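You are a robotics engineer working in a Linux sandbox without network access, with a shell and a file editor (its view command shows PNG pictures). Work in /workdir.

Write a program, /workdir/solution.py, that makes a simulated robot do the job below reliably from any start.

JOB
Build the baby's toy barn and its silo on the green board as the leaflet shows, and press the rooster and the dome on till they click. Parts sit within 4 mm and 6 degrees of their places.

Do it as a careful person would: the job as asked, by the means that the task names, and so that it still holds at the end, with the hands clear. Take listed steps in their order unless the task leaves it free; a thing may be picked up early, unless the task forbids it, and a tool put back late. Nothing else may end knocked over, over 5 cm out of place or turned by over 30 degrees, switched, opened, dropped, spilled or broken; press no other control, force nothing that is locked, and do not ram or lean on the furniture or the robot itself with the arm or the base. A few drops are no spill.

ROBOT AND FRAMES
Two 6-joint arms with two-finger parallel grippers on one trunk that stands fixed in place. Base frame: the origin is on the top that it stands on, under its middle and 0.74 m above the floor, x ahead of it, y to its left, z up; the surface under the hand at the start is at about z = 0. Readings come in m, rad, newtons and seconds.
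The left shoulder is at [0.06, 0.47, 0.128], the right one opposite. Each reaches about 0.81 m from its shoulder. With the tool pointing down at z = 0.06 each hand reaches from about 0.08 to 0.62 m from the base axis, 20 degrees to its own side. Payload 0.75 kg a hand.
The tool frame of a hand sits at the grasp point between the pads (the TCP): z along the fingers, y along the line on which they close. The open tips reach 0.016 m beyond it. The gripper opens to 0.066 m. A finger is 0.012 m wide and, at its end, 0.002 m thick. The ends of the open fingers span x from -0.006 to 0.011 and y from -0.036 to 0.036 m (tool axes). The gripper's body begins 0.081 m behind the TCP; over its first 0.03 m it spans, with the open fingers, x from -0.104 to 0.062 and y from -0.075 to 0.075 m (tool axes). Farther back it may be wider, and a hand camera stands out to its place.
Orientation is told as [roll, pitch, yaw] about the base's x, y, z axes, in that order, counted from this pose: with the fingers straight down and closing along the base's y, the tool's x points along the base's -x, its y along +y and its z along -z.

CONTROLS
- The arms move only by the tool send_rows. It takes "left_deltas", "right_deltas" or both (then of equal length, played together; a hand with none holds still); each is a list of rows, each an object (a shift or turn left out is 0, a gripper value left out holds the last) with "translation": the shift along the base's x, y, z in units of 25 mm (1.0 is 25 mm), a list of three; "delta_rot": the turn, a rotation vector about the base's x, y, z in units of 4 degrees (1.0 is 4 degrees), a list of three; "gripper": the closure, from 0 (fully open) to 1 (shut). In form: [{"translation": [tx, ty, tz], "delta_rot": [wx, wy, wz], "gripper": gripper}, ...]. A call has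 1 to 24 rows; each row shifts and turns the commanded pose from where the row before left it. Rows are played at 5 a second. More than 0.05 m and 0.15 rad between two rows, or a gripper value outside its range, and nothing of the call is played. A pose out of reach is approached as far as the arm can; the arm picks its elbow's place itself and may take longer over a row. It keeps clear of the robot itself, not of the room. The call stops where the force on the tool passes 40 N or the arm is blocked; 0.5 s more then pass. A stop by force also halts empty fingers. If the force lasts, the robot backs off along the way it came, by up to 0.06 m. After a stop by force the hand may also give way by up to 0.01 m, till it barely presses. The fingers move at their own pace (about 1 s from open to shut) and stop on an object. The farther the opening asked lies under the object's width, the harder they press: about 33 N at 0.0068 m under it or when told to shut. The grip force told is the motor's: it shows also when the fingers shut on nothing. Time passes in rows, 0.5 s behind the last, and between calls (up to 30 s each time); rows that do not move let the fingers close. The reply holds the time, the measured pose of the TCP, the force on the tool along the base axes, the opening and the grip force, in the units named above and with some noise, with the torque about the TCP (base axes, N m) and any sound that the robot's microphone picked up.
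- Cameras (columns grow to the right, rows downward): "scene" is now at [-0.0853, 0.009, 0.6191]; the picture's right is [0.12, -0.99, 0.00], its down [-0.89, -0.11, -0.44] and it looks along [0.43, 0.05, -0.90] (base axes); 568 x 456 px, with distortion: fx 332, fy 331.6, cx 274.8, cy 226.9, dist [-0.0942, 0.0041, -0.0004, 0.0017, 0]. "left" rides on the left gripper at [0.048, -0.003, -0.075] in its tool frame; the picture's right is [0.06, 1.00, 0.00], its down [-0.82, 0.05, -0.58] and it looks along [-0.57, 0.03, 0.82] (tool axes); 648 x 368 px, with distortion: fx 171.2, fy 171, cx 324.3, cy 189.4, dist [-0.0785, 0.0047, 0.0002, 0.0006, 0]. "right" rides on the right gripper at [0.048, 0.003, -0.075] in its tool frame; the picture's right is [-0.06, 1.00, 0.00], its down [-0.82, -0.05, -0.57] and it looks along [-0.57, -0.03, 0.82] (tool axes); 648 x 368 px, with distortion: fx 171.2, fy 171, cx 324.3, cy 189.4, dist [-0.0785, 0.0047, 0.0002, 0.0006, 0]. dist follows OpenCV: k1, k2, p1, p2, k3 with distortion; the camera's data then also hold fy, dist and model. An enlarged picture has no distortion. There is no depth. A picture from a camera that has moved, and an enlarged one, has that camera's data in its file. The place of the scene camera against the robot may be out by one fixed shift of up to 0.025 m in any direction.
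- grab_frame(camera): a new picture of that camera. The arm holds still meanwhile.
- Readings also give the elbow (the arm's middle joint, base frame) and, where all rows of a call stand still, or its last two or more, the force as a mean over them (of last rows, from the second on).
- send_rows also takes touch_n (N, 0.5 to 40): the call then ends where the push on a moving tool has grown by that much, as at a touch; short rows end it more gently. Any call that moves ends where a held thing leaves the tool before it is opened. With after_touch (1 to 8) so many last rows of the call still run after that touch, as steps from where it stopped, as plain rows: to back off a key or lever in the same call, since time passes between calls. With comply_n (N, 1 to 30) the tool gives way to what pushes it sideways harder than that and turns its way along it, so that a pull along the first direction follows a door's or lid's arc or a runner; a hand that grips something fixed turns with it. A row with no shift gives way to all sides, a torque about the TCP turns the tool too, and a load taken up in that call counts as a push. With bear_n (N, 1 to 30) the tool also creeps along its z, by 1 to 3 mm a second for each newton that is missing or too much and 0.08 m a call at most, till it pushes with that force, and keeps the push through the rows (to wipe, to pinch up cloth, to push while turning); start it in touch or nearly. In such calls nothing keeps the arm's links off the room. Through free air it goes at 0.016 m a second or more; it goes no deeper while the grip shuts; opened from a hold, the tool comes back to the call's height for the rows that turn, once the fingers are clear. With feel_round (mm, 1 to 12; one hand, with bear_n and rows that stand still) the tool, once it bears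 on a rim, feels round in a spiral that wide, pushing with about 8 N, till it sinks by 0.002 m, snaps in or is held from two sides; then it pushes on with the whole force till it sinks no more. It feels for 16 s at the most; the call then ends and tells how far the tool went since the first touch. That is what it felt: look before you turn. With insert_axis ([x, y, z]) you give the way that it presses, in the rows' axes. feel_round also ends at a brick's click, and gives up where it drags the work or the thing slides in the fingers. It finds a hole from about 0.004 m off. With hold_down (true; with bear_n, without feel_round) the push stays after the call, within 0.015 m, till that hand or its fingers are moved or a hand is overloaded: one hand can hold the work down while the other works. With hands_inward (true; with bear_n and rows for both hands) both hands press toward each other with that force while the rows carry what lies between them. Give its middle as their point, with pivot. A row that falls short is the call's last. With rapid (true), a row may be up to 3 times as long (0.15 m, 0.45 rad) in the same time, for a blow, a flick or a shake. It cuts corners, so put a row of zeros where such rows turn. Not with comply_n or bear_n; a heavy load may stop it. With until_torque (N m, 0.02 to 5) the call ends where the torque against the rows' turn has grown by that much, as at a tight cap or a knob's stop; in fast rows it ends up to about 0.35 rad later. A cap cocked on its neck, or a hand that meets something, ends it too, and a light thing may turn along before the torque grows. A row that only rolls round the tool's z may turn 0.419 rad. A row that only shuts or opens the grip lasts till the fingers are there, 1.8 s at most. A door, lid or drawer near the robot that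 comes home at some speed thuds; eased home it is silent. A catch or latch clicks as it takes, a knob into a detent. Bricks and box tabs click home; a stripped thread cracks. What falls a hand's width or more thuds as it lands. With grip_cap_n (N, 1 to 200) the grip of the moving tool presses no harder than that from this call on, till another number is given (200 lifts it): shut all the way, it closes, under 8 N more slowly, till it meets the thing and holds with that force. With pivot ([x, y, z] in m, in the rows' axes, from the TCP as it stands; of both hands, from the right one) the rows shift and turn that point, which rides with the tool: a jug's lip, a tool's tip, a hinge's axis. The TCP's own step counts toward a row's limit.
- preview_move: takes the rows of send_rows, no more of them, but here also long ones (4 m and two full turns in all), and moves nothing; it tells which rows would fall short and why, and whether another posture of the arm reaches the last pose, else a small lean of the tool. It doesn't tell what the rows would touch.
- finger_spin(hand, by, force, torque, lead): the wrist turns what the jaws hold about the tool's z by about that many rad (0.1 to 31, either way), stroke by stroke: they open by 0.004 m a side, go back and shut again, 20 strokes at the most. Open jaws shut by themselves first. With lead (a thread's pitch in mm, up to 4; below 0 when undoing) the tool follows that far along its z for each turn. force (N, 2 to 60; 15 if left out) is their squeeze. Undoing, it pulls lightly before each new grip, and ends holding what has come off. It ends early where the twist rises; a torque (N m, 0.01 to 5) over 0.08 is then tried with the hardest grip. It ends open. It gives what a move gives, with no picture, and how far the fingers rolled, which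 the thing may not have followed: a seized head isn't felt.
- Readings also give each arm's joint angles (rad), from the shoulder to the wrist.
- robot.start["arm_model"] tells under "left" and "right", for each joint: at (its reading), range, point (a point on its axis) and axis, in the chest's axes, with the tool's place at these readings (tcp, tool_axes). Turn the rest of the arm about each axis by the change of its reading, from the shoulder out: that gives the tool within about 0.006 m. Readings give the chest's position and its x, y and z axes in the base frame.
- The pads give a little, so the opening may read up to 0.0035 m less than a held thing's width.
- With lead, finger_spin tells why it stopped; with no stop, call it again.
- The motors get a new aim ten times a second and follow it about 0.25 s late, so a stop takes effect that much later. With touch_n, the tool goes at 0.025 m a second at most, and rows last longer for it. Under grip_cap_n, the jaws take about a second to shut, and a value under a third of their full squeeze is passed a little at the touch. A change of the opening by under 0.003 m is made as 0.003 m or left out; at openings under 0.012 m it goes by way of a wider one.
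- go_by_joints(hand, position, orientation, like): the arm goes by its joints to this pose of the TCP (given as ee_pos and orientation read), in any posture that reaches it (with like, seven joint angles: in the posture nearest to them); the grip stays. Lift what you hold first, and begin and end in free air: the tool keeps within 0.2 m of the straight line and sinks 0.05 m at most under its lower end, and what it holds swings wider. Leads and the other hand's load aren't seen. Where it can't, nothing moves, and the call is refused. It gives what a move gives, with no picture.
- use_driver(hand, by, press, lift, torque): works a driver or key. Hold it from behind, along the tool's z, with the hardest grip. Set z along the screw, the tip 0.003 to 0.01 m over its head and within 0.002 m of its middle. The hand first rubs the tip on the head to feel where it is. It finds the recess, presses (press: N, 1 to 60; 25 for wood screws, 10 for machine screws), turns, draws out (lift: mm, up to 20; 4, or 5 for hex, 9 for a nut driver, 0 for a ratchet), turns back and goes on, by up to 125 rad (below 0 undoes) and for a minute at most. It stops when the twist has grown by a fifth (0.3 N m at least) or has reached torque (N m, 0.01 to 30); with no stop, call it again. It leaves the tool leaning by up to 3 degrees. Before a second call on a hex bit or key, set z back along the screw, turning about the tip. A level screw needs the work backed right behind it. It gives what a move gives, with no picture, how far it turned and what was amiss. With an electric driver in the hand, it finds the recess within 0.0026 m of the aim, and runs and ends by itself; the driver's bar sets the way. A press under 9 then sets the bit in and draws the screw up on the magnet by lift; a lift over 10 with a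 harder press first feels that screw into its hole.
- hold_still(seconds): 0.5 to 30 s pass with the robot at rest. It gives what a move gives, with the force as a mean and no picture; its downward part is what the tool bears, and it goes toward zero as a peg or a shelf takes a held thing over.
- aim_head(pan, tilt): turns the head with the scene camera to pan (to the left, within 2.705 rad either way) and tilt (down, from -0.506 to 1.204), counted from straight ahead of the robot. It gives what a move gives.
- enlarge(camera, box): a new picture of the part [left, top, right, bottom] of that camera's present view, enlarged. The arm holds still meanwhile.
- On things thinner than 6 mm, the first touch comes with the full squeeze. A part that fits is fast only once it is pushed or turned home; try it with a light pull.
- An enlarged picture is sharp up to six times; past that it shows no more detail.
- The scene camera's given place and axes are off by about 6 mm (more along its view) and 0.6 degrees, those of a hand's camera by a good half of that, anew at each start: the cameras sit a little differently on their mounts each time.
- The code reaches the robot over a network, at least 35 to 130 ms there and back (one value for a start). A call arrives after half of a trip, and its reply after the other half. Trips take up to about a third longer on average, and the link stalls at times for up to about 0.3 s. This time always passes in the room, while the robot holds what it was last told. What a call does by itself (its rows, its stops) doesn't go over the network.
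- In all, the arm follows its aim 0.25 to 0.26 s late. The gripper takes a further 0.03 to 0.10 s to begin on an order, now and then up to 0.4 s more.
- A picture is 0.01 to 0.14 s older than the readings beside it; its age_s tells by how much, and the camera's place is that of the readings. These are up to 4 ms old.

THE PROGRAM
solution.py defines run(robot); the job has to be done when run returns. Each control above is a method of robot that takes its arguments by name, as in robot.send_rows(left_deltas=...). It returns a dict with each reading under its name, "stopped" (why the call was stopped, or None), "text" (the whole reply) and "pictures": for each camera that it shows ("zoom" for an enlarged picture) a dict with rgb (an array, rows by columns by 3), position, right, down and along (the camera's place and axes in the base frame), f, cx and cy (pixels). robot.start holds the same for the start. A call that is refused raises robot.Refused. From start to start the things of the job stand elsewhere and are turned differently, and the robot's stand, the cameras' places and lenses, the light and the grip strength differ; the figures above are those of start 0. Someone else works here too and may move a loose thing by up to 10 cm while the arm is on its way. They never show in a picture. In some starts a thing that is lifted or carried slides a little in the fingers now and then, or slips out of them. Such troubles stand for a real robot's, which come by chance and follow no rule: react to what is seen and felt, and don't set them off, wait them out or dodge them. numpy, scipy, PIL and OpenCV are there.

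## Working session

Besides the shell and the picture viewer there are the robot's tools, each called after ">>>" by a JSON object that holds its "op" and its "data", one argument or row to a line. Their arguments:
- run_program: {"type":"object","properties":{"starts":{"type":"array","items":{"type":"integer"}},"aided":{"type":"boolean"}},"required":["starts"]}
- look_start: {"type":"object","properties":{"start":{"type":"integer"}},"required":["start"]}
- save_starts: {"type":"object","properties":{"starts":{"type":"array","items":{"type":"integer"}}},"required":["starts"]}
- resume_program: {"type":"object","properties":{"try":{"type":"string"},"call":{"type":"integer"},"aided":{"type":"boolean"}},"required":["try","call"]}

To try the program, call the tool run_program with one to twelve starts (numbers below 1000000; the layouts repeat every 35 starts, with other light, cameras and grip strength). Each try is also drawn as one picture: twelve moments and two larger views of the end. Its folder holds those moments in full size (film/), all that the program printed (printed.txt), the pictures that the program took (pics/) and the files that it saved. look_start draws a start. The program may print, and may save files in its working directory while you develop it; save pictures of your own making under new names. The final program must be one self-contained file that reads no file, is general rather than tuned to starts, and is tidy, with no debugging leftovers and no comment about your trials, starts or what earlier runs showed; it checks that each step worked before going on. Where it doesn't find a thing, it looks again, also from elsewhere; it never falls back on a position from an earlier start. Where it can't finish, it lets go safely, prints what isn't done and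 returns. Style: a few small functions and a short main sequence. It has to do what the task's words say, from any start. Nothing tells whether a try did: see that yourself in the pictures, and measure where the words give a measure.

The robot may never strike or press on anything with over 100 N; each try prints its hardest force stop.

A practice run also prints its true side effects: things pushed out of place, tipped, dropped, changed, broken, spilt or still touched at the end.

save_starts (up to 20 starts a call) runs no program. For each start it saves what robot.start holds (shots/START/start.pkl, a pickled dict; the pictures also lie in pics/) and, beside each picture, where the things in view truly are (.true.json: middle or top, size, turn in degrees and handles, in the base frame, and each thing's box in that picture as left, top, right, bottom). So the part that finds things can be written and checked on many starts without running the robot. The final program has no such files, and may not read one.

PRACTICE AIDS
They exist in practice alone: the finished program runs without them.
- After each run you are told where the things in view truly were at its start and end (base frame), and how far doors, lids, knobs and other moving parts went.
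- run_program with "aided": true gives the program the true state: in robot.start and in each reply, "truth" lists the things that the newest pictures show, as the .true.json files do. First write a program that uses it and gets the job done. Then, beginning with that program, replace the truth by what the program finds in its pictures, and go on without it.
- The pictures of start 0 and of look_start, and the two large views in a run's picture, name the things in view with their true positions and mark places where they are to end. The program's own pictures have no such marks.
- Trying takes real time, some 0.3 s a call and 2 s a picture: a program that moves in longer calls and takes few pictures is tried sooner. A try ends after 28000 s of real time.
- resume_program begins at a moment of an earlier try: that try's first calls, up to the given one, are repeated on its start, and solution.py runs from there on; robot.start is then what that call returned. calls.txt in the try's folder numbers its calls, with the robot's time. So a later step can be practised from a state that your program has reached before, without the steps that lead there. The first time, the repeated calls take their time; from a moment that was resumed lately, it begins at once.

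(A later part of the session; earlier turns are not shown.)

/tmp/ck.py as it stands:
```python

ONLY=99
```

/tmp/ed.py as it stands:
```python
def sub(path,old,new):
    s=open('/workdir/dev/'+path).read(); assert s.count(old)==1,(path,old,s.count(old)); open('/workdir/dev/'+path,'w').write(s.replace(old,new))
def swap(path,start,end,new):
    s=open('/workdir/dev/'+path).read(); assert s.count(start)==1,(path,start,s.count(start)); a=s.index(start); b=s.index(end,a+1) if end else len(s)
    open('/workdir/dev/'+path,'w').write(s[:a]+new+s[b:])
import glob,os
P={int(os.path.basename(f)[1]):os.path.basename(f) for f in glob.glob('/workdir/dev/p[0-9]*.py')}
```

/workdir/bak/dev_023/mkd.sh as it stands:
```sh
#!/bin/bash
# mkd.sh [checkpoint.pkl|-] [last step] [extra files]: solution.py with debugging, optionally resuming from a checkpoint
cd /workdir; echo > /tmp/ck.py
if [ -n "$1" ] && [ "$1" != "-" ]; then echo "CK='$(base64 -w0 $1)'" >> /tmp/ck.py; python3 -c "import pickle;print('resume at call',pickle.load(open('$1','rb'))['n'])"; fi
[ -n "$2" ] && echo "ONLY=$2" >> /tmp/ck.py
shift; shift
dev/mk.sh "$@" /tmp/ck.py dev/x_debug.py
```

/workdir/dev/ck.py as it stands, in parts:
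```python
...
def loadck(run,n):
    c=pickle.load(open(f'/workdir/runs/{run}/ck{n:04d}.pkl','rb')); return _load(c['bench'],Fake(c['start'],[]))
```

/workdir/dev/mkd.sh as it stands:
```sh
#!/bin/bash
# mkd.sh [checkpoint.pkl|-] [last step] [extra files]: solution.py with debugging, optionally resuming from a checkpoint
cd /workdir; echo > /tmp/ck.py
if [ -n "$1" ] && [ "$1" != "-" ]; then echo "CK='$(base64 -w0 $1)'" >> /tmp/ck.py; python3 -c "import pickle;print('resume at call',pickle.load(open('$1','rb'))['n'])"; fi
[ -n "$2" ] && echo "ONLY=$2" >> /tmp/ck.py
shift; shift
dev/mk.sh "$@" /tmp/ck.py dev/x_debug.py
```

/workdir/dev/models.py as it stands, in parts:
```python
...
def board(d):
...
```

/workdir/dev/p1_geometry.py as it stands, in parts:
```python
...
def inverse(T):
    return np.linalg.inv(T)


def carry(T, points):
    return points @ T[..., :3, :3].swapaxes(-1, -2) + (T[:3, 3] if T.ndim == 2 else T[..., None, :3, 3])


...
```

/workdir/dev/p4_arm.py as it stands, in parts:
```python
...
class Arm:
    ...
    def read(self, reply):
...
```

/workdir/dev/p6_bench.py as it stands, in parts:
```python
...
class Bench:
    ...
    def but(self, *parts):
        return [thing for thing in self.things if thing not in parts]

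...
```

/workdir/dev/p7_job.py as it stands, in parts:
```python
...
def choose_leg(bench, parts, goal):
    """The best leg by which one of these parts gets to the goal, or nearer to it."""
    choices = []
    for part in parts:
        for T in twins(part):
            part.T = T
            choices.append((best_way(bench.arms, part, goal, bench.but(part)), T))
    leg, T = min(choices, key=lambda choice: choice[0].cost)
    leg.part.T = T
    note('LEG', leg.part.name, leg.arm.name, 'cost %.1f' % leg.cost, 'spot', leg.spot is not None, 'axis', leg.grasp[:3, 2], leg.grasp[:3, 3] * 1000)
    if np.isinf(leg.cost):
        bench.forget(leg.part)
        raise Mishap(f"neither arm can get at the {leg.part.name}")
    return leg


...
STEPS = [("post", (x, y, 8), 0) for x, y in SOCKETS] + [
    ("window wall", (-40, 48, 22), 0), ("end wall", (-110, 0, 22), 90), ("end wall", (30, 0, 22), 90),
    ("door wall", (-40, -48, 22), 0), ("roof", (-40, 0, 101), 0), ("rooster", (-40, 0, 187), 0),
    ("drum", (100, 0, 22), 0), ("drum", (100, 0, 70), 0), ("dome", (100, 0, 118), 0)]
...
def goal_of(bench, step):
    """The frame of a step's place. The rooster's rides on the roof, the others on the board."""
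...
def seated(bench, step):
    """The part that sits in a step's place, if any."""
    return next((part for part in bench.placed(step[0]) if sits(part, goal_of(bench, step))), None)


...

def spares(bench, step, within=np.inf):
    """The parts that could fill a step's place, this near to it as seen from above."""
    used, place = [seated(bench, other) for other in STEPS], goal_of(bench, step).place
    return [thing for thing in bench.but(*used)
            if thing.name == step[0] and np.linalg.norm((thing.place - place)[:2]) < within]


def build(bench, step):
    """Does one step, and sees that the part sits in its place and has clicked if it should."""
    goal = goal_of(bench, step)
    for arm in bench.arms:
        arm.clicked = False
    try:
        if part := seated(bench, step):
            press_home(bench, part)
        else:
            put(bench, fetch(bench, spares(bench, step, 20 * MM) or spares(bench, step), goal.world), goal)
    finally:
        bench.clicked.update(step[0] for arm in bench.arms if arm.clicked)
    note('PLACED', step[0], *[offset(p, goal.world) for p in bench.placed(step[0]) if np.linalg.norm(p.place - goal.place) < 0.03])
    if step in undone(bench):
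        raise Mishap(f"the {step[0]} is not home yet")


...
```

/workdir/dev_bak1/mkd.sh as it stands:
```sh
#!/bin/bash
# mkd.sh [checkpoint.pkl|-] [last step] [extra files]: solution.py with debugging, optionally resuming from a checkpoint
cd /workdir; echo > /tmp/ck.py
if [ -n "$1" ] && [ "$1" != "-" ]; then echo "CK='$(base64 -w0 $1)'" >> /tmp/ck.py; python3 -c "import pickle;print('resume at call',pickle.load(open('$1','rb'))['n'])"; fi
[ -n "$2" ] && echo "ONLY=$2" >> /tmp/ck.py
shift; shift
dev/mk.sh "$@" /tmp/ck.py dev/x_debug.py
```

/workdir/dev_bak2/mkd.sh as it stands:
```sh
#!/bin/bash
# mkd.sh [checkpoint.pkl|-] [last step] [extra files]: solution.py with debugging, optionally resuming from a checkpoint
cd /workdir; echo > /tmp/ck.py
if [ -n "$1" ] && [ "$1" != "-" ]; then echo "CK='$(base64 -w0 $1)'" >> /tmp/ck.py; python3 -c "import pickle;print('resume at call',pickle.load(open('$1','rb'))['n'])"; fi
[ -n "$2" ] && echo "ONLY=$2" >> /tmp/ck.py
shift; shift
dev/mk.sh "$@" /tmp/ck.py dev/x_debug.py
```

```bash
cd /workdir; grep -nE '====|Mishap|STOP|SOUND|PLACED|LEG|HAND|lower|sunk|SPOT|found' runs/039_start142/log.txt | head -80; ls runs/039_start142 | head -40; cat runs/039_start142/printed.txt | head -30
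```

```text
29:==== STEP 1 post call 52 t70
30:LEG post left cost 2.5 spot False axis [-0.  -0.4 -0.9] [ 0.   3.9 50.6]
44:   sunk [-0.6  0.4 -6.   0.2  0.1  0. ] F [-1.   1.3  2.8]
45:   lower [-0.6  0.4  8.   0.2  0.1  0. ] F [-1.   1.3  2.8]
47:   lower [-0.2 -0.4  1.9 -0.1  0.1 -0. ] F [0.2 0.7 1.1]
49:PLACED post [-0.1 -0.3  0.4 -0.  -0.1  0.2]
50:==== STEP 2 post call 87 t109
51:LEG post left cost 0.1 spot False axis [ 0.   0.2 -1. ] [ 0.   1.6 86.4]
58:  STOPPED c100 t135.8 stopped in row 24 (left hand): the held thing left the tool; the commanded pose is now the measured one | left_ee_pos: [0.3732, 0.0308, 0.1521] left_contact_force: [-1.0, 1.6, 1.4] left_width: 0.0 left_joint angles: [0.873, 0.538, 0.0, 1.068, 0.218, 1.372, -0.787] right_ee_pos: [0.2527, -0.4707, 0.3371] right_contact_force: [1.6, 0.5, -0.5] right_width: 0.0661 right_joint angles: [-0.003, -0.595, 0.0, 1.742, -0.002, 1.805, 0.0] left joints allow a turn about the tool's z of: [2.269, -3.84]
59:Mishap: the left arm was stopped: stopped in row 24 (left hand): the held thing left the tool; the commanded pose is now the measured one
60:==== RECOVER call 100 t136
63:==== STEP 2 post call 118 t151
64:LEG post left cost 0.1 spot False axis [-0.  -0.2 -1. ] [ 0.   3.3 85.4]
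82:   sunk [-0.9 -0.3 -5.7 -0.2  0.9  0.2] F [-2.4  4.3 22.6]
83:   lower [-0.9 -0.3  8.4 -0.2  0.9  0.2] F [-2.4  4.3 22.6]
85:   lower [-0.3  0.3 -0.5  1.   0.2  0.1] F [ 2.6 -1.5 24.8]
86:  STOPPED c179 t256.7 stopped in row 1 (left hand): the force on the tool passed its limit at 40 N (the readings are from after the stop); the commanded pose is now the measured one | left_ee_pos: [0.3723, 0.0395, 0.0698] left_contact_force: [-1.0, 1.4, 2.6] left_width: 0.0304 left_joint angles: [0.874, 0.578, 0.0, 1.272, 0.201, 1.152, 2.323] right_ee_pos: [0.2511, 0.0495, 0.0914] right_contact_force: [-0.3, -8.2, 1.0] right_width: 0.0661 right_joint angles: [1.536, 0.949, 0.0, 0.867, -1.056, 1.674, 1.861] left joints allow a turn about the tool's z of: [5.236, -0.698]
87:Mishap: the left arm was stopped: stopped in row 1 (left hand): the force on the tool passed its limit at 40 N (the readings are from after the stop); the commanded pose is now the measured one
88:==== RECOVER call 179 t257
129:==== RECOVER call 231 t331
146:==== STEP 2 post call 260 t364
147:LEG post right cost 21.4 spot False axis [ 0.   0.6 -0.8] [-0.  -4.4 83.8]
240:   sunk [ 0.5 -0.8 -2.9 -0.2 -0.2 -0.1] F [0.7 1.9 2.7]
241:   lower [ 0.5 -0.8 11.  -0.2 -0.2 -0.1] F [0.7 1.9 2.7]
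244:   lower [-0.5 -0.5  0.9  0.   0.3 -0.2] F [ 3.5  5.8 -0.7]
248:PLACED post [ 0.   0.2  0.1 -0.   0.  -0.1]
249:==== STEP 3 post call 359 t520
250:LEG post left cost 1.0 spot False axis [ 0.2  0.  -1. ] [ 1.6  0.  86.4]
286:   sunk [-0.6 -0.2 -0.7  0.3 -0.5  0.5] F [ 0.3 -1.2  2.7]
302:   sunk [-0.4 -0.2 -7.5  0.2 -0.4  0.1] F [-2.2  6.6 -0.7]
303:   lower [-0.4 -0.2  6.4  0.2 -0.4  0.1] F [-2.2  6.6 -0.7]
306:   lower [-0.4 -0.2  0.3 -0.1  0.1  0.2] F [-3.1  6.2 -0.1]
310:PLACED post [-0.1 -0.1  0.2  0.  -0.1  0.3]
311:==== STEP 4 post call 418 t608
312:LEG post left cost inf spot False axis [1.  0.  0.1] [-4.2  0.  84.1]
313:Mishap: neither arm can get at the post
314:==== RECOVER call 418 t608
320:==== STEP 4 post call 435 t653
321:LEG post left cost inf spot False axis [1.  0.  0.1] [-4.2  0.  84.1]
322:Mishap: neither arm can get at the post
323:==== RECOVER call 435 t653
354:==== STEP 4 post call 477 t735
355:LEG post left cost inf spot False axis [1.  0.  0.1] [-4.2  0.  84.1]
356:Mishap: neither arm can get at the post
357:==== RECOVER call 477 t735
359:==== STEP 4 post call 492 t768
360:LEG post left cost inf spot False axis [1.  0.  0.1] [-4.2  0.  84.1]
361:Mishap: neither arm can get at the post
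362:==== RECOVER call 492 t768
364:==== STEP 4 post call 508 t803
365:LEG post left cost inf spot False axis [1.  0.  0.1] [-4.2  0.  84.1]
366:Mishap: neither arm can get at the post
367:==== RECOVER call 508 t803
369:==== STEP 4 post call 523 t836
370:LEG post left cost inf spot False axis [1.  0.  0.1] [-4.2  0.  84.1]
371:Mishap: neither arm can get at the post
372:==== RECOVER call 523 t836
402:==== STEP 4 post call 564 t917
403:LEG post left cost inf spot False axis [1.  0.  0.1] [-4.2  0.  84.1]
404:Mishap: neither arm can get at the post
405:==== RECOVER call 564 t917
407:==== STEP 4 post call 579 t949
408:LEG post left cost inf spot False axis [1.  0.  0.1] [-4.2  0.  84.1]
409:Mishap: neither arm can get at the post
410:==== RECOVER call 579 t949
412:==== STEP 4 post call 595 t984
413:LEG post left cost inf spot False axis [1.  0.  0.1] [-4.2  0.  84.1]
414:Mishap: neither arm can get at the post
415:==== RECOVER call 595 t984
417:==== STEP 4 post call 610 t1017
418:LEG post left cost inf spot False axis [1.  0.  0.1] [-4.2  0.  84.1]
419:Mishap: neither arm can get at the post
420:==== RECOVER call 610 t1017
451:==== STEP 4 post call 652 t1096
452:LEG post left cost inf spot False axis [1.  0.  0.1] [-4.2  0.  84.1]
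453:Mishap: neither arm can get at the post
454:==== RECOVER call 652 t1096
456:==== STEP 4 post call 667 t1128
457:LEG post left cost inf spot False axis [1.  0.  0.1] [-4.2  0.  84.1]
458:Mishap: neither arm can get at the post
L002.pkl
L003.pkl
L004.pkl
L005.pkl
L006.pkl
L007.pkl
L008.pkl
L009.pkl
L017.pkl
L018.pkl
L019.pkl
L020.pkl
L021.pkl
L022.pkl
L023.pkl
L024.pkl
L025.pkl
L026.pkl
L027.pkl
L029.pkl
L030.pkl
L031.pkl
L032.pkl
L033.pkl
L034.pkl
L035.pkl
L036.pkl
L039.pkl
L040.pkl
L041.pkl
L042.pkl
L043.pkl
L044.pkl
L045.pkl
L046.pkl
L047.pkl
L048.pkl
L049.pkl
L050.pkl
L051.pkl
Mishap: the left arm was stopped: stopped in row 24 (left hand): the held thing left the tool; the commanded pose is now the measured one
Mishap: the left arm was stopped: stopped in row 1 (left hand): the force on the tool passed its limit at 40 N (the readings are from after the stop); the commanded pose is now the measured one
Mishap: neither arm can get at the post
Mishap: neither arm can get at the post
Mishap: neither arm can get at the post
Mishap: neither arm can get at the post
Mishap: neither arm can get at the post
Mishap: neither arm can get at the post
Mishap: neither arm can get at the post
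Mishap: neither arm can get at the post
Mishap: neither arm can get at the post
Mishap: neither arm can get at the post
Mishap: neither arm can get at the post
Mishap: neither arm can get at the post
Stopped: too many mishaps
Not done: post, window wall, end wall, end wall, door wall, roof, rooster, drum, drum, dome
```

```bash
cd /workdir; cat dev/p5*.py
```

```text
# ---------------------------------------------------------------- planning

BACK = 55 * MM                          # how far along the fingers a hand comes in and draws back
LIFTS = np.array([15, 30, 45]) * MM     # a part is lifted straight up through these heights
HOVER, GAP = 32 * MM, 4 * MM            # heights over a mouth: to arrive, and to take aim
WAY_IN = pose(np.outer([-BACK, -BACK / 2, -BACK / 5, 0], Z))
DETOUR, TIGHT = 2.0, 15.0               # how awkward it is to change hands, and to go without a margin

# One carry of a part: who takes it and how, and the spot where it then rests on the table, if any.
Leg = namedtuple("Leg", "cost part arm grasp width spot")
price = attrgetter("cost")


def hold(x, z, width, depth, lean, facing=0, tip=0, cost=0):
    """A way to grip a part, with its point (x, 0, z) between the pads, this deep: the tool's pose, width and cost."""
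    axes = about(X, tip * DEG) @ about(Z, facing * DEG) @ about(Y, lean * DEG) @ DOWN
    pad = pose(np.array([-2.5, 0, depth - 16]) * MM)
    return pose(np.array([x, 0, z]) * MM) @ axes @ pad, width * MM, cost + (lean / 45) ** 2


class Kind:
    """How a kind of part is handled."""

    def __init__(self, turns, entry, patience, holds):
        self.turns = about(Z, np.arange(turns) * 2 * np.pi / turns)     # the turns that leave it as it was
        self.entry = entry * MM                                         # how far it slides into its place
        self.patience = patience                                        # past this cost it may rest on the table
        self.holds, self.widths, self.costs = map(np.array, zip(*holds))


def leans(most):
    return range(-most, most + 1, 12)


def wall_kind(end, spots, *more):
    """A wall is held near its top. One that leans on something can also be fetched by an end."""
    holds = [hold(x, 70, 6, 13, lean, cost=abs(x) / 25) for x in spots for lean in leans(72)]
    holds += [hold(side * end, z, 6, 6, side * lean, cost=8)
              for side in (1, -1) for z in (45, 65) for lean in (45, 60, 75)]
    return Kind(2, 85, np.inf, holds + list(more))


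def door_kind():
    """The door wall can be fetched by its lintel even if it lies flat."""
    lintel = [hold(0, 71, 26, 2, lean, 0, tip, 10) for tip in (90, -90) for lean in leans(12)]
    return wall_kind(55, (0, 22, -22, 46, -46), *lintel)


def rooster_kind():
    """The rooster is held by its faces or by its foot, or at a pinch between its sole and its back."""
    holds = [hold(0, 27, 5, 6, lean, facing) for facing in (0, 180) for lean in leans(84)]
    holds += [hold(0, 6, 18, 5, side * lean, facing, cost=-1)
              for facing in (90, -90) for side in (1, -1) for lean in range(52, 125, 8)]
    holds += [hold(-1.2, 18, 36, 3.5, lean, facing, tip, 10)
              for facing in (0, 180) for tip in (90, -90) for lean in leans(36)]
    return Kind(1, 11, 14, holds)


def drum_kind():
    """A drum is held by its side. One that has rolled away can also be fetched by its ends."""
    holds = [hold(0, 34, 50, 9, lean) for lean in leans(60)]
    return Kind(18, 108, 3, holds + [hold(0, 24, 48, -8, 0, 0, tip, 6) for tip in (90, -90)])


def post_kind():
    return Kind(4, 14, 20, [hold(0, z, 20, 12, lean, cost=(82 - z) / 25) for z in (82, 48) for lean in leans(96)])


def roof_kind():
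    return Kind(2, 6, 3, [hold(0, 75, 30, 8, lean, facing) for facing in (0, 90) for lean in leans(60)])


def dome_kind():
    """The dome is held by its skirt: from above, or from below if it lies upside down."""
    holds = [hold(0, 8.5, 52, 4.5, lean) for lean in leans(60)]
    return Kind(18, 12, 5, holds + [hold(0, 6, 52, 5, lean, tip=180) for lean in leans(36)])


KINDS = {"post": post_kind(), "end wall": wall_kind(33, (0, 22, -22)), "door wall": door_kind(), "roof": roof_kind(),
         "window wall": wall_kind(55, (0, 22, -22, 46, -46)), "rooster": rooster_kind(), "drum": drum_kind(),
         "dome": dome_kind()}


def passes(part):
    """Whether a part may go from hand to hand. The dome does so only to be turned over."""
    return part.world[2, 2] < 0 if part.name == "dome" else part.name not in ("roof", "drum")


def ajar(width):
    """How wide the fingers open for a part."""
    return min(width + 18 * MM, OPEN)


def clearance(middles, radii, things):
    """The least room between each set of balls and the things."""
    room = np.full(middles.shape[:-1], 0.06)
    radii = np.broadcast_to(radii, room.shape)
    for thing in things:
        local = carry(inverse(thing.world), middles)
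        corners = np.vstack(thing.shape.corners)
        near = ((local > corners.min(0) - 0.08) & (local < corners.max(0) + 0.08)).all(-1)
        for planes in thing.shape.blocks if near.any() else ():
            room[near] = np.minimum(room[near], (local[near] @ planes[:, :3].T + planes[:, 3]).max(1) - radii[near])
    return room.min(-1)


def between(first, second):
    """The least room between two sets of balls."""
    (a, r), (b, s) = first, second
    squares = (a * a).sum(-1)[..., None] + (b * b).sum(-1)[..., None, :] - 2 * a @ b.swapaxes(-1, -2)
    return (np.sqrt(np.maximum(squares, 0)) - r[:, None] - s).min((-1, -2))


def strain(arm, poses, width, things):
    """How awkward each series of tool poses is for an arm among things; infinite where it can't be done."""
    q = arm.joints_for(poses)
    spare = leeway(q).min(-2)
    able = (spare.min(-1) > -0.06) & (np.ptp(q, axis=-2).max(-1) < 1)
    result = np.full(able.shape, np.inf)
    if able.any():
        middles, radii = arm.balls(q[able], width, ajar(width))
        heights = middles[..., 2] - radii + np.where(radii < 5 * MM, 8 * MM, 0)
        room = np.minimum(clearance(middles, radii, things), heights.min(-1)).min(-1)
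        cost = 2 * (np.maximum(1 - spare[able], 0) ** 2).sum(-1) + 4 * np.maximum(1 - room / (22 * MM), 0) ** 2
        cost += 7 * np.maximum((1 - q[able][..., 2].min(-1)) / 0.6, 0) ** 2      # a stretched arm steers badly
        cost += sum(3 * np.exp(-((q[able] - snag) ** 2).sum(-1).min(-1) / 0.1) for snag in arm.snags)
        cost += TIGHT * ((room < 3 * MM) | (spare[able].min(-1) < 0))
        result[able] = np.where(room > 0, cost, np.inf)
    return result


def visit(grasps, heights):
    """The tool poses of a visit to each grasp: along the fingers, and straight above it."""
    grasps = grasps[..., None, :, :]
    return np.concatenate([grasps @ WAY_IN, raised(grasps, heights)], -3)


def free_holds(part):
    """Which holds leave the hand clear of the part itself."""
    kind, still = KINDS[part.name], [Frame(np.eye(4), shape=part.shape)]
    balls = [hand_balls(width + 9 * MM) for width in kind.widths]
    return np.array([clearance(carry(h, b[:, :3]), b[:, 3], still) > MM for h, b in zip(kind.holds, balls)])


def grasp_costs(arm, part, T, heights, things):
    """For each hold of a part at this pose: how awkward its best turn is, and that turn."""
    kind = KINDS[part.name]
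    costs = np.full((len(kind.holds), len(kind.turns)), np.inf)
    for width in set(kind.widths):
        chosen = (kind.widths == width) & free_holds(part)
        costs[chosen] = strain(arm, visit(T @ kind.turns @ kind.holds[chosen, None], heights), width, things)
    return costs.min(1) + kind.costs / 2, kind.turns[costs.argmin(1)]


def entry_depth(part, goal):
    """How far a part slides into this place: not at all on the table, and in a base up to its top."""
    height = goal[2, 3]
    if height < BASE_TOP / 2:
        return 0 if height < 3 * MM else BASE_TOP - height
    return PEG_TOP - height if part.name == "drum" else KINDS[part.name].entry


def entry_heights(part, goal):
    return np.linspace(0, entry_depth(part, goal) + HOVER, 6)[1:]


def hand_room(given, taken, widths):
    """The least room between two hands on one part, as either one comes or goes."""
    first, second = (hand_balls(ajar(width)) for width in widths)
    return min(between((carry(a, first[:, :3]), first[:, 3]), (carry(b, second[:, :3]), second[:, 3])).min()
               for a, b in ((given @ WAY_IN, taken), (given, taken @ WAY_IN)))


def meeting(giver, given, taker, taken, widths, things):
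    """The best pose of a part in the air for it to pass from one hold to another: its awkwardness and the pose."""
    a, b = given[:3, 2], taken[:3, 2]
    facing = Rotation.align_vectors([-Z, taker.side * Y], [unit(a + b), unit(a - b)])[0].as_matrix()
    swings = Rotation.from_rotvec(RANDOM.normal(0, [0.25, 0.35, 0.35], (80, 3))).as_matrix()
    poses = pose(RANDOM.uniform([0.22, -0.15, 0.24], [0.42, 0.15, 0.38], (80, 3)), swings @ facing)
    poses, hands = poses @ pose(-given[:3, 3]), list(zip((giver, taker), (given, taken), widths))
    costs = sum(strain(arm, (poses @ grasp)[:, None] @ WAY_IN, width, things) for arm, grasp, width in hands)
    costs += 1 - poses[:, 2, 2] / 2
    for best in np.argsort(costs)[:6]:
        balls = [arm.balls(arm.joints_for(poses[best] @ grasp), ajar(width)) for arm, grasp, width in hands]
        if between(*balls) > 7 * MM:
            return costs[best], poses[best]
    return np.inf, None


def best_handover(part, giver, grasps, taker, goal, things):
    """Of the giver's grasps (cost, pose on the part, width), the best to pass the part on for its goal.

    Gives the whole cost, the grasp's number, the part's pose in the air, the taker's grasp and its width.
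    """
    kind = KINDS[part.name]
    places = grasp_costs(taker, part, goal, entry_heights(part, goal), things)[0]
    pairs = sorted((cost + places[j], i, j) for i, (cost, _, _) in enumerate(grasps) for j in range(len(places)))
    best, effort = (np.inf,), 0
    for cost, i, j in pairs:
        if cost + 0.5 >= best[0] or effort > 25:
            break
        given, widths = grasps[i][1], (grasps[i][2], kind.widths[j])
        for taken in kind.turns @ kind.holds[j]:
            if taken[:3, 2] @ given[:3, 2] < np.cos(50 * DEG) and (room := hand_room(given, taken, widths)) > 7 * MM:
                more, T = meeting(giver, given, taker, taken, widths, things)
                more, effort = more + 4 * max(1 - room / (25 * MM), 0) ** 2, effort + (0.1 if T is None else 1)
                if cost + more < best[0]:
                    best = cost + more, i, T, taken, widths[1]
    return best


def best_carry(arms, part, start, goal, things):
    """The best leg by which one hand carries a part from pose to pose."""
    kind, legs = KINDS[part.name], []
    for arm in arms:
        costs, turns = grasp_costs(arm, part, start, LIFTS, things)
        costs = costs + grasp_costs(arm, part, goal, entry_heights(part, goal), things)[0]
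        i = costs.argmin()
        legs.append(Leg(costs[i], part, arm, turns[i] @ kind.holds[i], kind.widths[i], None))
    return min(legs, key=price)


def best_leg(arms, part, goal, things):
    """The best leg to a goal, in one hand or from hand to hand."""
    kind, legs = KINDS[part.name], [best_carry(arms, part, part.world, goal, things)]
    for giver, taker in (arms, arms[::-1]) if passes(part) and legs[0].cost > DETOUR + 1 else ():
        costs, turns = grasp_costs(giver, part, part.world, LIFTS, things)
        grasps = list(zip(costs, turns @ kind.holds, kind.widths))
        cost, *way = best_handover(part, giver, grasps, taker, goal, things)
        if way:
            legs.append(Leg(cost + DETOUR, part, giver, *grasps[way[0]][1:], None))
    return min(legs, key=price)


def free_spots(part, things):
    """Poses on the table, clear of other things, those first that are near both arms."""
    spots = pose(RANDOM.uniform([0.08, -0.4, 0], [0.48, 0.3, 0], (400, 3))) @ about(Z, RANDOM.uniform(0, 7, 400))
    room = clearance(carry(spots, part.shape.edges[::20, :3]), 0, things)
    far = np.hypot(spots[:, 0, 3], abs(spots[:, 1, 3]) + 0.47)
    return [spots[i] for i in np.argsort(far - 3 * room) if room[i] > 30 * MM]


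def best_way(arms, part, goal, things):
    """The best leg to a goal, or to a spot on the table from which the part is better taken there."""
    kind, legs = KINDS[part.name], [best_leg(arms, part, goal, things)]
    for spot in free_spots(part, things)[:24:4] if legs[0].cost > kind.patience else ():
        more = DETOUR + best_carry(arms, part, spot, goal, things).cost
        if more < min(legs, key=price).cost:
            leg = best_leg(arms, part, spot, things)
            legs.append(leg._replace(cost=leg.cost + more, spot=spot))
    for spot in free_spots(part, things)[:24:4] if np.isinf(min(legs, key=price).cost) else ():
        spot = spot @ pose(-part.place * [1, 1, 0]) @ part.world
        leg = best_carry(arms, part, part.world, spot, things)
        legs.append(leg._replace(cost=leg.cost + 10 * DETOUR, spot=spot))
    return min(legs, key=price)


def twins(part):
    """The poses that a part may be said to have: a post or a drum on its side can be stood on either end."""
    end_for_end = pose(part.shape.edges[:, 2].max() * Z) @ about(X, np.pi)
    return [part.T, part.T @ end_for_end] if part.name in ("post", "drum") and abs(part.world[2, 2]) < 0.5 else [part.T]


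def route(arm, goal, opening, things, other):
    """Joint angles by which an arm, with what it holds, keeps clear on its way to the goal."""
    still = other.balls(other.joints, other.width)

    def room(q):
        (middles, radii), load = arm.balls(q, opening, arm.width), arm.load(q)
        middles, radii = np.concatenate([middles, load], -2), np.r_[radii, np.zeros(load.shape[-2])]
        return np.min([clearance(middles, radii, things), (middles[..., 2] - radii).min(-1),
                       between((middles, radii), still) - 10 * MM, (leeway(q)[..., 6] + 0.5) * 0.06], axis=0)

    ends = np.array([arm.joints, goal])
    at_ends, best = room(ends), (-np.inf, None)
    for attempt in range(400):
        vias = ends + RANDOM.normal(0, 0.004 * np.clip(attempt - 8, 0, 130), (2, 6))
        vias[:, 1] -= RANDOM.uniform(0, min(0.06 * attempt, 0.6), 2)
        path = np.vstack([ends[0], np.clip(vias, *LIMITS), goal])
        q = np.concatenate([np.linspace(a, b, int(abs(a - b).max() / 0.035) + 2) for a, b in zip(path, path[1:])])
        places = links(q)[2][:, None, :3, 3]
        wanted, rooms = (at_ends - 4 * MM + 0.15 * np.linalg.norm(places - places[[0, -1], 0], axis=-1)).min(1), room(q)
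        best = best_of([best, (rooms[rooms < wanted].min(initial=1), path[1:])])
        if best[0] > max(35 - 0.25 * attempt, 4) * MM:
            break
    return best[1] if best[0] > 4 * MM else None
```

```bash
cd /workdir; sed -n 58,92p runs/039_start142/log.txt | cut -c1-220; cat dev/ck.py; dev/mkd.sh - 99 >/dev/null; cat > /tmp/a.py <<'E'
exec(open('/workdir/dev/ck.py').read())
for call in (118,260,418):
    b=loadck('039_start142',call)
    b=b if not isinstance(b,tuple) else b[0]
    print(call)
    for t in b.things:
        if t.name=='post':
            L=inverse(b.board.world)@t.world
            print(t.name, t.parent.name if t.parent else None, np.round(L[:3,3]*1000,1), np.round(L[:3,2],2))
E
python3 /tmp/a.py
```

```text
  STOPPED c100 t135.8 stopped in row 24 (left hand): the held thing left the tool; the commanded pose is now the measured one | left_ee_pos: [0.3732, 0.0308, 0.1521] left_contact_force: [-1.0, 1.6, 1.4] left_width: 0.0 l
Mishap: the left arm was stopped: stopped in row 24 (left hand): the held thing left the tool; the commanded pose is now the measured one
==== RECOVER call 100 t136
   travel off 12.7
S028 c116 post True [317.8 -45.4  30.2] yaw 139.5 up 0.00 pics 2 None
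==== STEP 2 post call 118 t151
LEG post left cost 0.1 spot False axis [-0.  -0.2 -1. ] [ 0.   3.3 85.4]
   travel off 1.0
L029 c121 t177 l hand[-0.9 -0.2 -0.1 0.2 -0.1 -0. ] holde[0. 0. -0. -0. 0. 0.]0.99/151,1.00/112 post[0. -0.1 -0. -0.1 -0. -0.7]1.00/178,0.93/40
L030 c124 t180 l hand[0.4 0.1 -0.  0.1 -0. -0. ] holde[0. -0. -0. -0. -0. -0.]0.99/151,0.99/99 post[0.1 0.  0.  0.1 -0.  0.1]0.99/170,0.93/44
     settle 0 z-1.2
L031 c129 t187 l hand[-0.2 -0.  0.3 0.1 0. -0. ] post[-0.  0.5 0.2 -0.4 0.1 0. ]0.94/176,0.95/59
   travel off 0.9
L032 c135 t201 l hand[0.9 -0.3 -1.1 -0. -0.  0.1] obs[-0.4 -1.1 5.1 1.  0.1 -0.2] board[0.1 -0.1 -0.1 -0.  0. -0.1]0.93/96,0.95/284,0.81/121 post[-0.3 0.2 0.1 -0. -0.2 -0.1]0.98/71,0.90/59,0.63/198
   miss 1 [-0.4  0.7 25.9  0.6  0.3  0.1]
     settle 16 y-10.9 y-9.7 z9.1 z9.1 z9.2 z9.0 z8.8 z8.8 z8.7 z8.7 z8.6 z5.7 z5.2 z5.0 z5.0 z4.8 z3.0
L033 c155 t220 l hand[-0.5 0.9 0.8 0.  0. -0. ] obs[-0.7 -0.6 -5.5 -0.7 0. -0. ] board[0.1 0.4 -0.  0. -0.  0. ]0.77/42,1.00/16,0.54/47 post[1.9 0.2 -9.9 -0.2 -0.2 -0.2]0.81/60,0.92/57,0.76/174
   at [-0.6 -0.2 19.3 -0.8  0.1  0.1] F [ 0.9  0.7 18.9]
   miss 1 [-1.   0.3 15.2 -0.5  0.3  0.1]
     settle 11 z3.3 z3.1 z3.0 z3.0 z2.9 z2.8 z2.8 z2.8 z2.8 z2.6 z2.5 z1.3
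L034 c170 t238 l hand[-0.2 -0.4 -0.2 -0. -0. -0. ] obs[0. -0.2 -1.8 -0.2 0.  0. ] board[-0.1 -0.1 -0. -0. -0.  0. ]0.81/42,1.00/17,0.54/43 post[-1.  0.9 -0.2 -0.6 -1.1 -0.2]0.90/42,0.43/55,0.63/148
   at [-0.2 -0.4  5.8  0.1  0.3 -0.1] F [ 2.1 -2.6 21.7]
   miss 1 [-0.7  0.1  1.7  0.4  0.5 -0.1]
L035 c174 t244 l hand[0.2 -0. -0.4 0.  0.1 0.1] obs[-0. -0.1 -0.6 -0.1 0. -0. ] board[-0.1 -0.2 0. -0. -0.  0.1]0.85/41,1.00/10,0.52/40 post[1.2 -0.1 0.5 -0.  1.1 -0.1]0.90/31,0.45/51,0.61/127
   sunk [-0.9 -0.3 -5.7 -0.2  0.9  0.2] F [-2.4  4.3 22.6]
   lower [-0.9 -0.3  8.4 -0.2  0.9  0.2] F [-2.4  4.3 22.6]
L036 c178 t251 l hand[-0.1 0.2 0.3 0. -0.1 -0.1] obs[-0.1 0.1 -0.5 -0.1 -0.  0. ] board[0.1 0.1 -0. -0. -0. -0. ]0.79/36,1.00/15,0.56/44 post[-1.5 0.6 -0.4 -0.3 -1.3 -0. ]0.95/22,0.40/50,0.53/105
   lower [-0.3  0.3 -0.5  1.   0.2  0.1] F [ 2.6 -1.5 24.8]
  STOPPED c179 t256.7 stopped in row 1 (left hand): the force on the tool passed its limit at 40 N (the readings are from after the stop); the commanded pose is now the measured one | left_ee_pos: [0.3723, 0.0395, 0.0698
Mishap: the left arm was stopped: stopped in row 1 (left hand): the force on the tool passed its limit at 40 N (the readings are from after the stop); the commanded pose is now the measured one
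==== RECOVER call 179 t257
  TEXT c181 stops so far: 1, the hardest at 40 N
  TEXT c182 stops so far: 1, the hardest at 40 N
  TEXT c183 stops so far: 1, the hardest at 40 N
   travel off 9.1
"""loadck('020_start1',435) -> bench"""
__name__='lib'
exec(open('/workdir/dev/rp.py').read())
def loadck(run,n):
    c=pickle.load(open(f'/workdir/runs/{run}/ck{n:04d}.pkl','rb')); return _load(c['bench'],Fake(c['start'],[]))
118
post holder [ -75.5 -381.7    4.2] [0. 0. 1.]
post holder [-128.9 -364.8    4.3] [0. 0. 1.]
post board [-109.9   48.3    8.4] [ 0. -0.  1.]
post None [-45.7  23.7  30.2] [-0.64 -0.77  0.  ]
260
post holder [ -74.9 -382.     4.5] [0. 0. 1.]
post board [-110.    48.3    7.8] [-0.  0.  1.]
post None [-107.1  -52.1   30.4] [ 0.64  0.77 -0.  ]
post None [-146.8 -151.9   18.2] [ 0.26  0.97 -0.01]
418
post board [30.1 47.9  8.2] [ 0. -0.  1.]
post board [-110.    48.3    7.8] [-0.  0.  1.]
post board [-110.2  -48.     8.1] [-0.  0.  1.]
```

```bash
cd /workdir; cat > /tmp/e.py <<'E'
exec(open('/tmp/ed.py').read())
sub(P[7],'''    """The best leg by which one of these parts gets to the goal, or nearer to it."""''','''    """The best leg by which one of these parts gets to the goal, or nearer to it. One that has strayed comes first."""''')
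sub(P[7],'''key=lambda choice: choice[0].cost)''','''key=lambda choice: choice[0].cost + 1000 * (not choice[0].part.haunts))''')
swap(P[7],'def spares(','def build(','''def spares(bench, step, within=np.inf):
    """The parts that could fill a step's place and that come this near to it, as seen from above."""
    used, place = [seated(bench, other) for other in STEPS], goal_of(bench, step).place
    parts = [thing for thing in bench.but(*used) if thing.name == step[0]]
    outlines = [np.vstack([part.place, carry(part.world, part.shape.edges[:, :3])]) for part in parts]
    return [part for part, points in zip(parts, outlines) if np.hypot(*(points - place).T[:2]).min() < within]


''')
E
python3 /tmp/e.py; awk 'length>120 && !/note\(/' dev/p[0-9]*.py; dev/mkd.sh runs/039_start142/ck0118.pkl 99
```

```text
resume at call 118
2189 solution.py
```

>>> {"op": "resume_program", "data": {
  "try": "039_start142",
  "call": 118,
  "aided": true
}}

```text
start 142: the program ran to its end; ended at 1101 s after 747 calls; force stops 0; side effects: none; picture: runs/040_start142/film.png
truly, at the start (base frame, m): barn board middle [0.263, -0.017, 0.065], turned 179.0 degrees; window wall middle [0.453, 0.163, 0.05], turned -93.0 degrees; end wall middle [0.403, 0.166, 0.05], turned -93.0 degrees; end wall middle [0.353, 0.168, 0.05], turned -93.0 degrees; door wall middle [0.303, 0.171, 0.05], turned -93.0 degrees; corner post middle [0.292, 0.38, 0.055], turned -108.0 degrees; corner post middle [0.345, 0.362, 0.055], turned -108.0 degrees; corner post middle [0.398, 0.345, 0.055], turned -108.0 degrees; corner post middle [0.451, 0.327, 0.055], turned -108.0 degrees; barn roof middle [0.443, -0.378, 0.049], turned -133.0 degrees; silo drum middle [0.195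, -0.268, 0.024], turned 41.0 degrees; silo drum middle [0.268, -0.489, 0.024], turned 158.0 degrees; rooster vane middle [0.363, -0.164, 0.006], turned 119.0 degrees; silo dome middle [0.351, -0.579, 0.017], turned -95.0 degrees; slotted stand middle [0.378, 0.167, 0.011], turned -93.0 degrees; post holder middle [0.372, 0.353, 0.01], turned -108.0 degrees
truly, at the end (base frame, m): barn board middle [0.263, -0.017, 0.065], turned 179.0 degrees; window wall middle [0.303, -0.066, 0.064], turned 179.0 degrees; end wall middle [0.233, -0.017, 0.064], turned -91.0 degrees; end wall middle [0.373, -0.019, 0.064], turned -91.0 degrees; door wall middle [0.304, 0.03, 0.064], turned -1.0 degrees; corner post middle [0.374, 0.029, 0.058], turned -91.0 degrees; corner post middle [0.234, 0.031, 0.058], turned -91.0 degrees; corner post middle [0.233, -0.065, 0.058], turned -1.0 degrees; corner post middle [0.373, -0.067, 0.058], turned -1.0 degrees; barn roof middle [0.304, -0.018, 0.149], turned 179.0 degrees; silo drum middle [0.163, -0.016, 0.046], turned -43.0 degrees; silo drum middle [0.163, -0.016, 0.094], turned 4.0 degrees; rooster vane middle [0.306, -0.018, 0.214], turned 179.0 degrees; silo dome middle [0.163, -0.016, 0.135], turned 146.0 degrees; post holder middle [0.37, 0.354, 0.01], turned -108.0 degrees
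Mishap: neither arm can get at the post
Done: the barn and its silo stand, and the rooster and the dome have clicked.
```

```bash
cd /workdir; grep -nE '====|Mishap|STOP|SOUND|PLACED|LEG|HAND|^S[0-9]' runs/040_start142/log.txt | cut -c1-170 | head -70
```

```text
1:==== RECOVER call 118 t0
12:==== STEP 2 post call 146 t182
13:LEG post left cost inf spot False axis [1.  0.  0.1] [-4.2  0.  84.1]
14:Mishap: neither arm can get at the post
15:==== RECOVER call 146 t182
16:S005 c160 post True [316.7 -45.2  31.5] yaw 139.3 up -0.00 pics 1 None
17:==== RECOVER call 162 t210
28:==== STEP 2 post call 190 t241
29:LEG post right cost 21.2 spot False axis [ 0.   0.6 -0.8] [-0.  -4.4 83.8]
48:PLACED post [-0.1  0.3 -0.2  0.2 -0.3  0.1]
49:==== STEP 3 post call 236 t308
50:LEG post left cost 0.9 spot False axis [-0.  -0.2 -1. ] [ 0.   3.3 85.4]
74:PLACED post [ 0.3  0.   0.4 -0.1 -0.2  0.2]
75:==== STEP 4 post call 276 t356
76:LEG post left cost 0.0 spot False axis [ 0.  0. -1.] [-2.5  0.  86. ]
96:PLACED post [ 0.2 -0.  -0.1 -0.  -0.  -0.1]
97:==== STEP 5 window wall call 310 t398
98:LEG window wall left cost 4.7 spot False axis [ 0.7 -0.  -0.7] [-49.9   0.   70.1]
105:HANDOVER direct inf pass 0.7
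138:PLACED window wall [ 0.  -0.4 -0.1  0.5  0.1  0.1]
139:==== STEP 6 end wall call 386 t503
140:LEG end wall left cost 3.9 spot False axis [ 0.4 -0.  -0.9] [-3.5  0.  71.7]
175:PLACED end wall [ 1.1  0.5 -0.5  0.2 -0.5 -0.1]
176:==== STEP 7 end wall call 467 t597
177:LEG end wall left cost 1.1 spot False axis [ 0.2 -0.  -1. ] [-3.1  0.  72.4]
208:PLACED end wall [ 0.2  0.2  0.1 -0.  -0.2 -0.2]
209:==== STEP 8 door wall call 522 t664
210:LEG door wall left cost 0.1 spot False axis [ 0.2 -0.  -1. ] [-3.1  0.  72.4]
249:PLACED door wall [-0.   1.3 -0.8  0.3  0.1 -0.3]
250:==== STEP 9 roof call 602 t759
251:LEG roof right cost 0.1 spot False axis [ 0.   0.2 -1. ] [ 0.   0.8 83.3]
278:PLACED roof [ 0.6  0.6  0.6  0.1  0.  -0.2]
279:==== STEP 10 rooster call 656 t824
280:LEG rooster right cost 8.4 spot False axis [ 0.  -1.   0.2] [-0.  11.3  6.6]
287:HANDOVER direct inf pass 3.6
311:  SOUND c712 heard: snap
314:PLACED rooster [ 0.2  0.1  0.4  0.2 -0.8 -0.3]
315:==== STEP 11 drum call 718 t903
316:LEG drum right cost 0.7 spot False axis [-0.3  0.5 -0.8] [ 1.  -1.8 41.1]
342:PLACED drum [-0.3 -0.3 -0.  -0.3 -0.2 -0.1]
343:==== STEP 12 drum call 765 t960
344:LEG drum right cost 0.1 spot False axis [-0.2  0.  -1. ] [ 3.9  0.  40.3]
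370:PLACED drum [ 0.3 -0.2 -0.1  0.2 -0.2 -0. ]
371:==== STEP 13 dome call 809 t1018
372:LEG dome right cost 2.3 spot False axis [ 0.  0. -1.] [ 1.9 -1.6 20. ]
394:  SOUND c850 heard: snap
397:PLACED dome [-0.6 -0.1  0.3  0.3 -0.4  0. ]
398:==== RECOVER call 856 t1082
```

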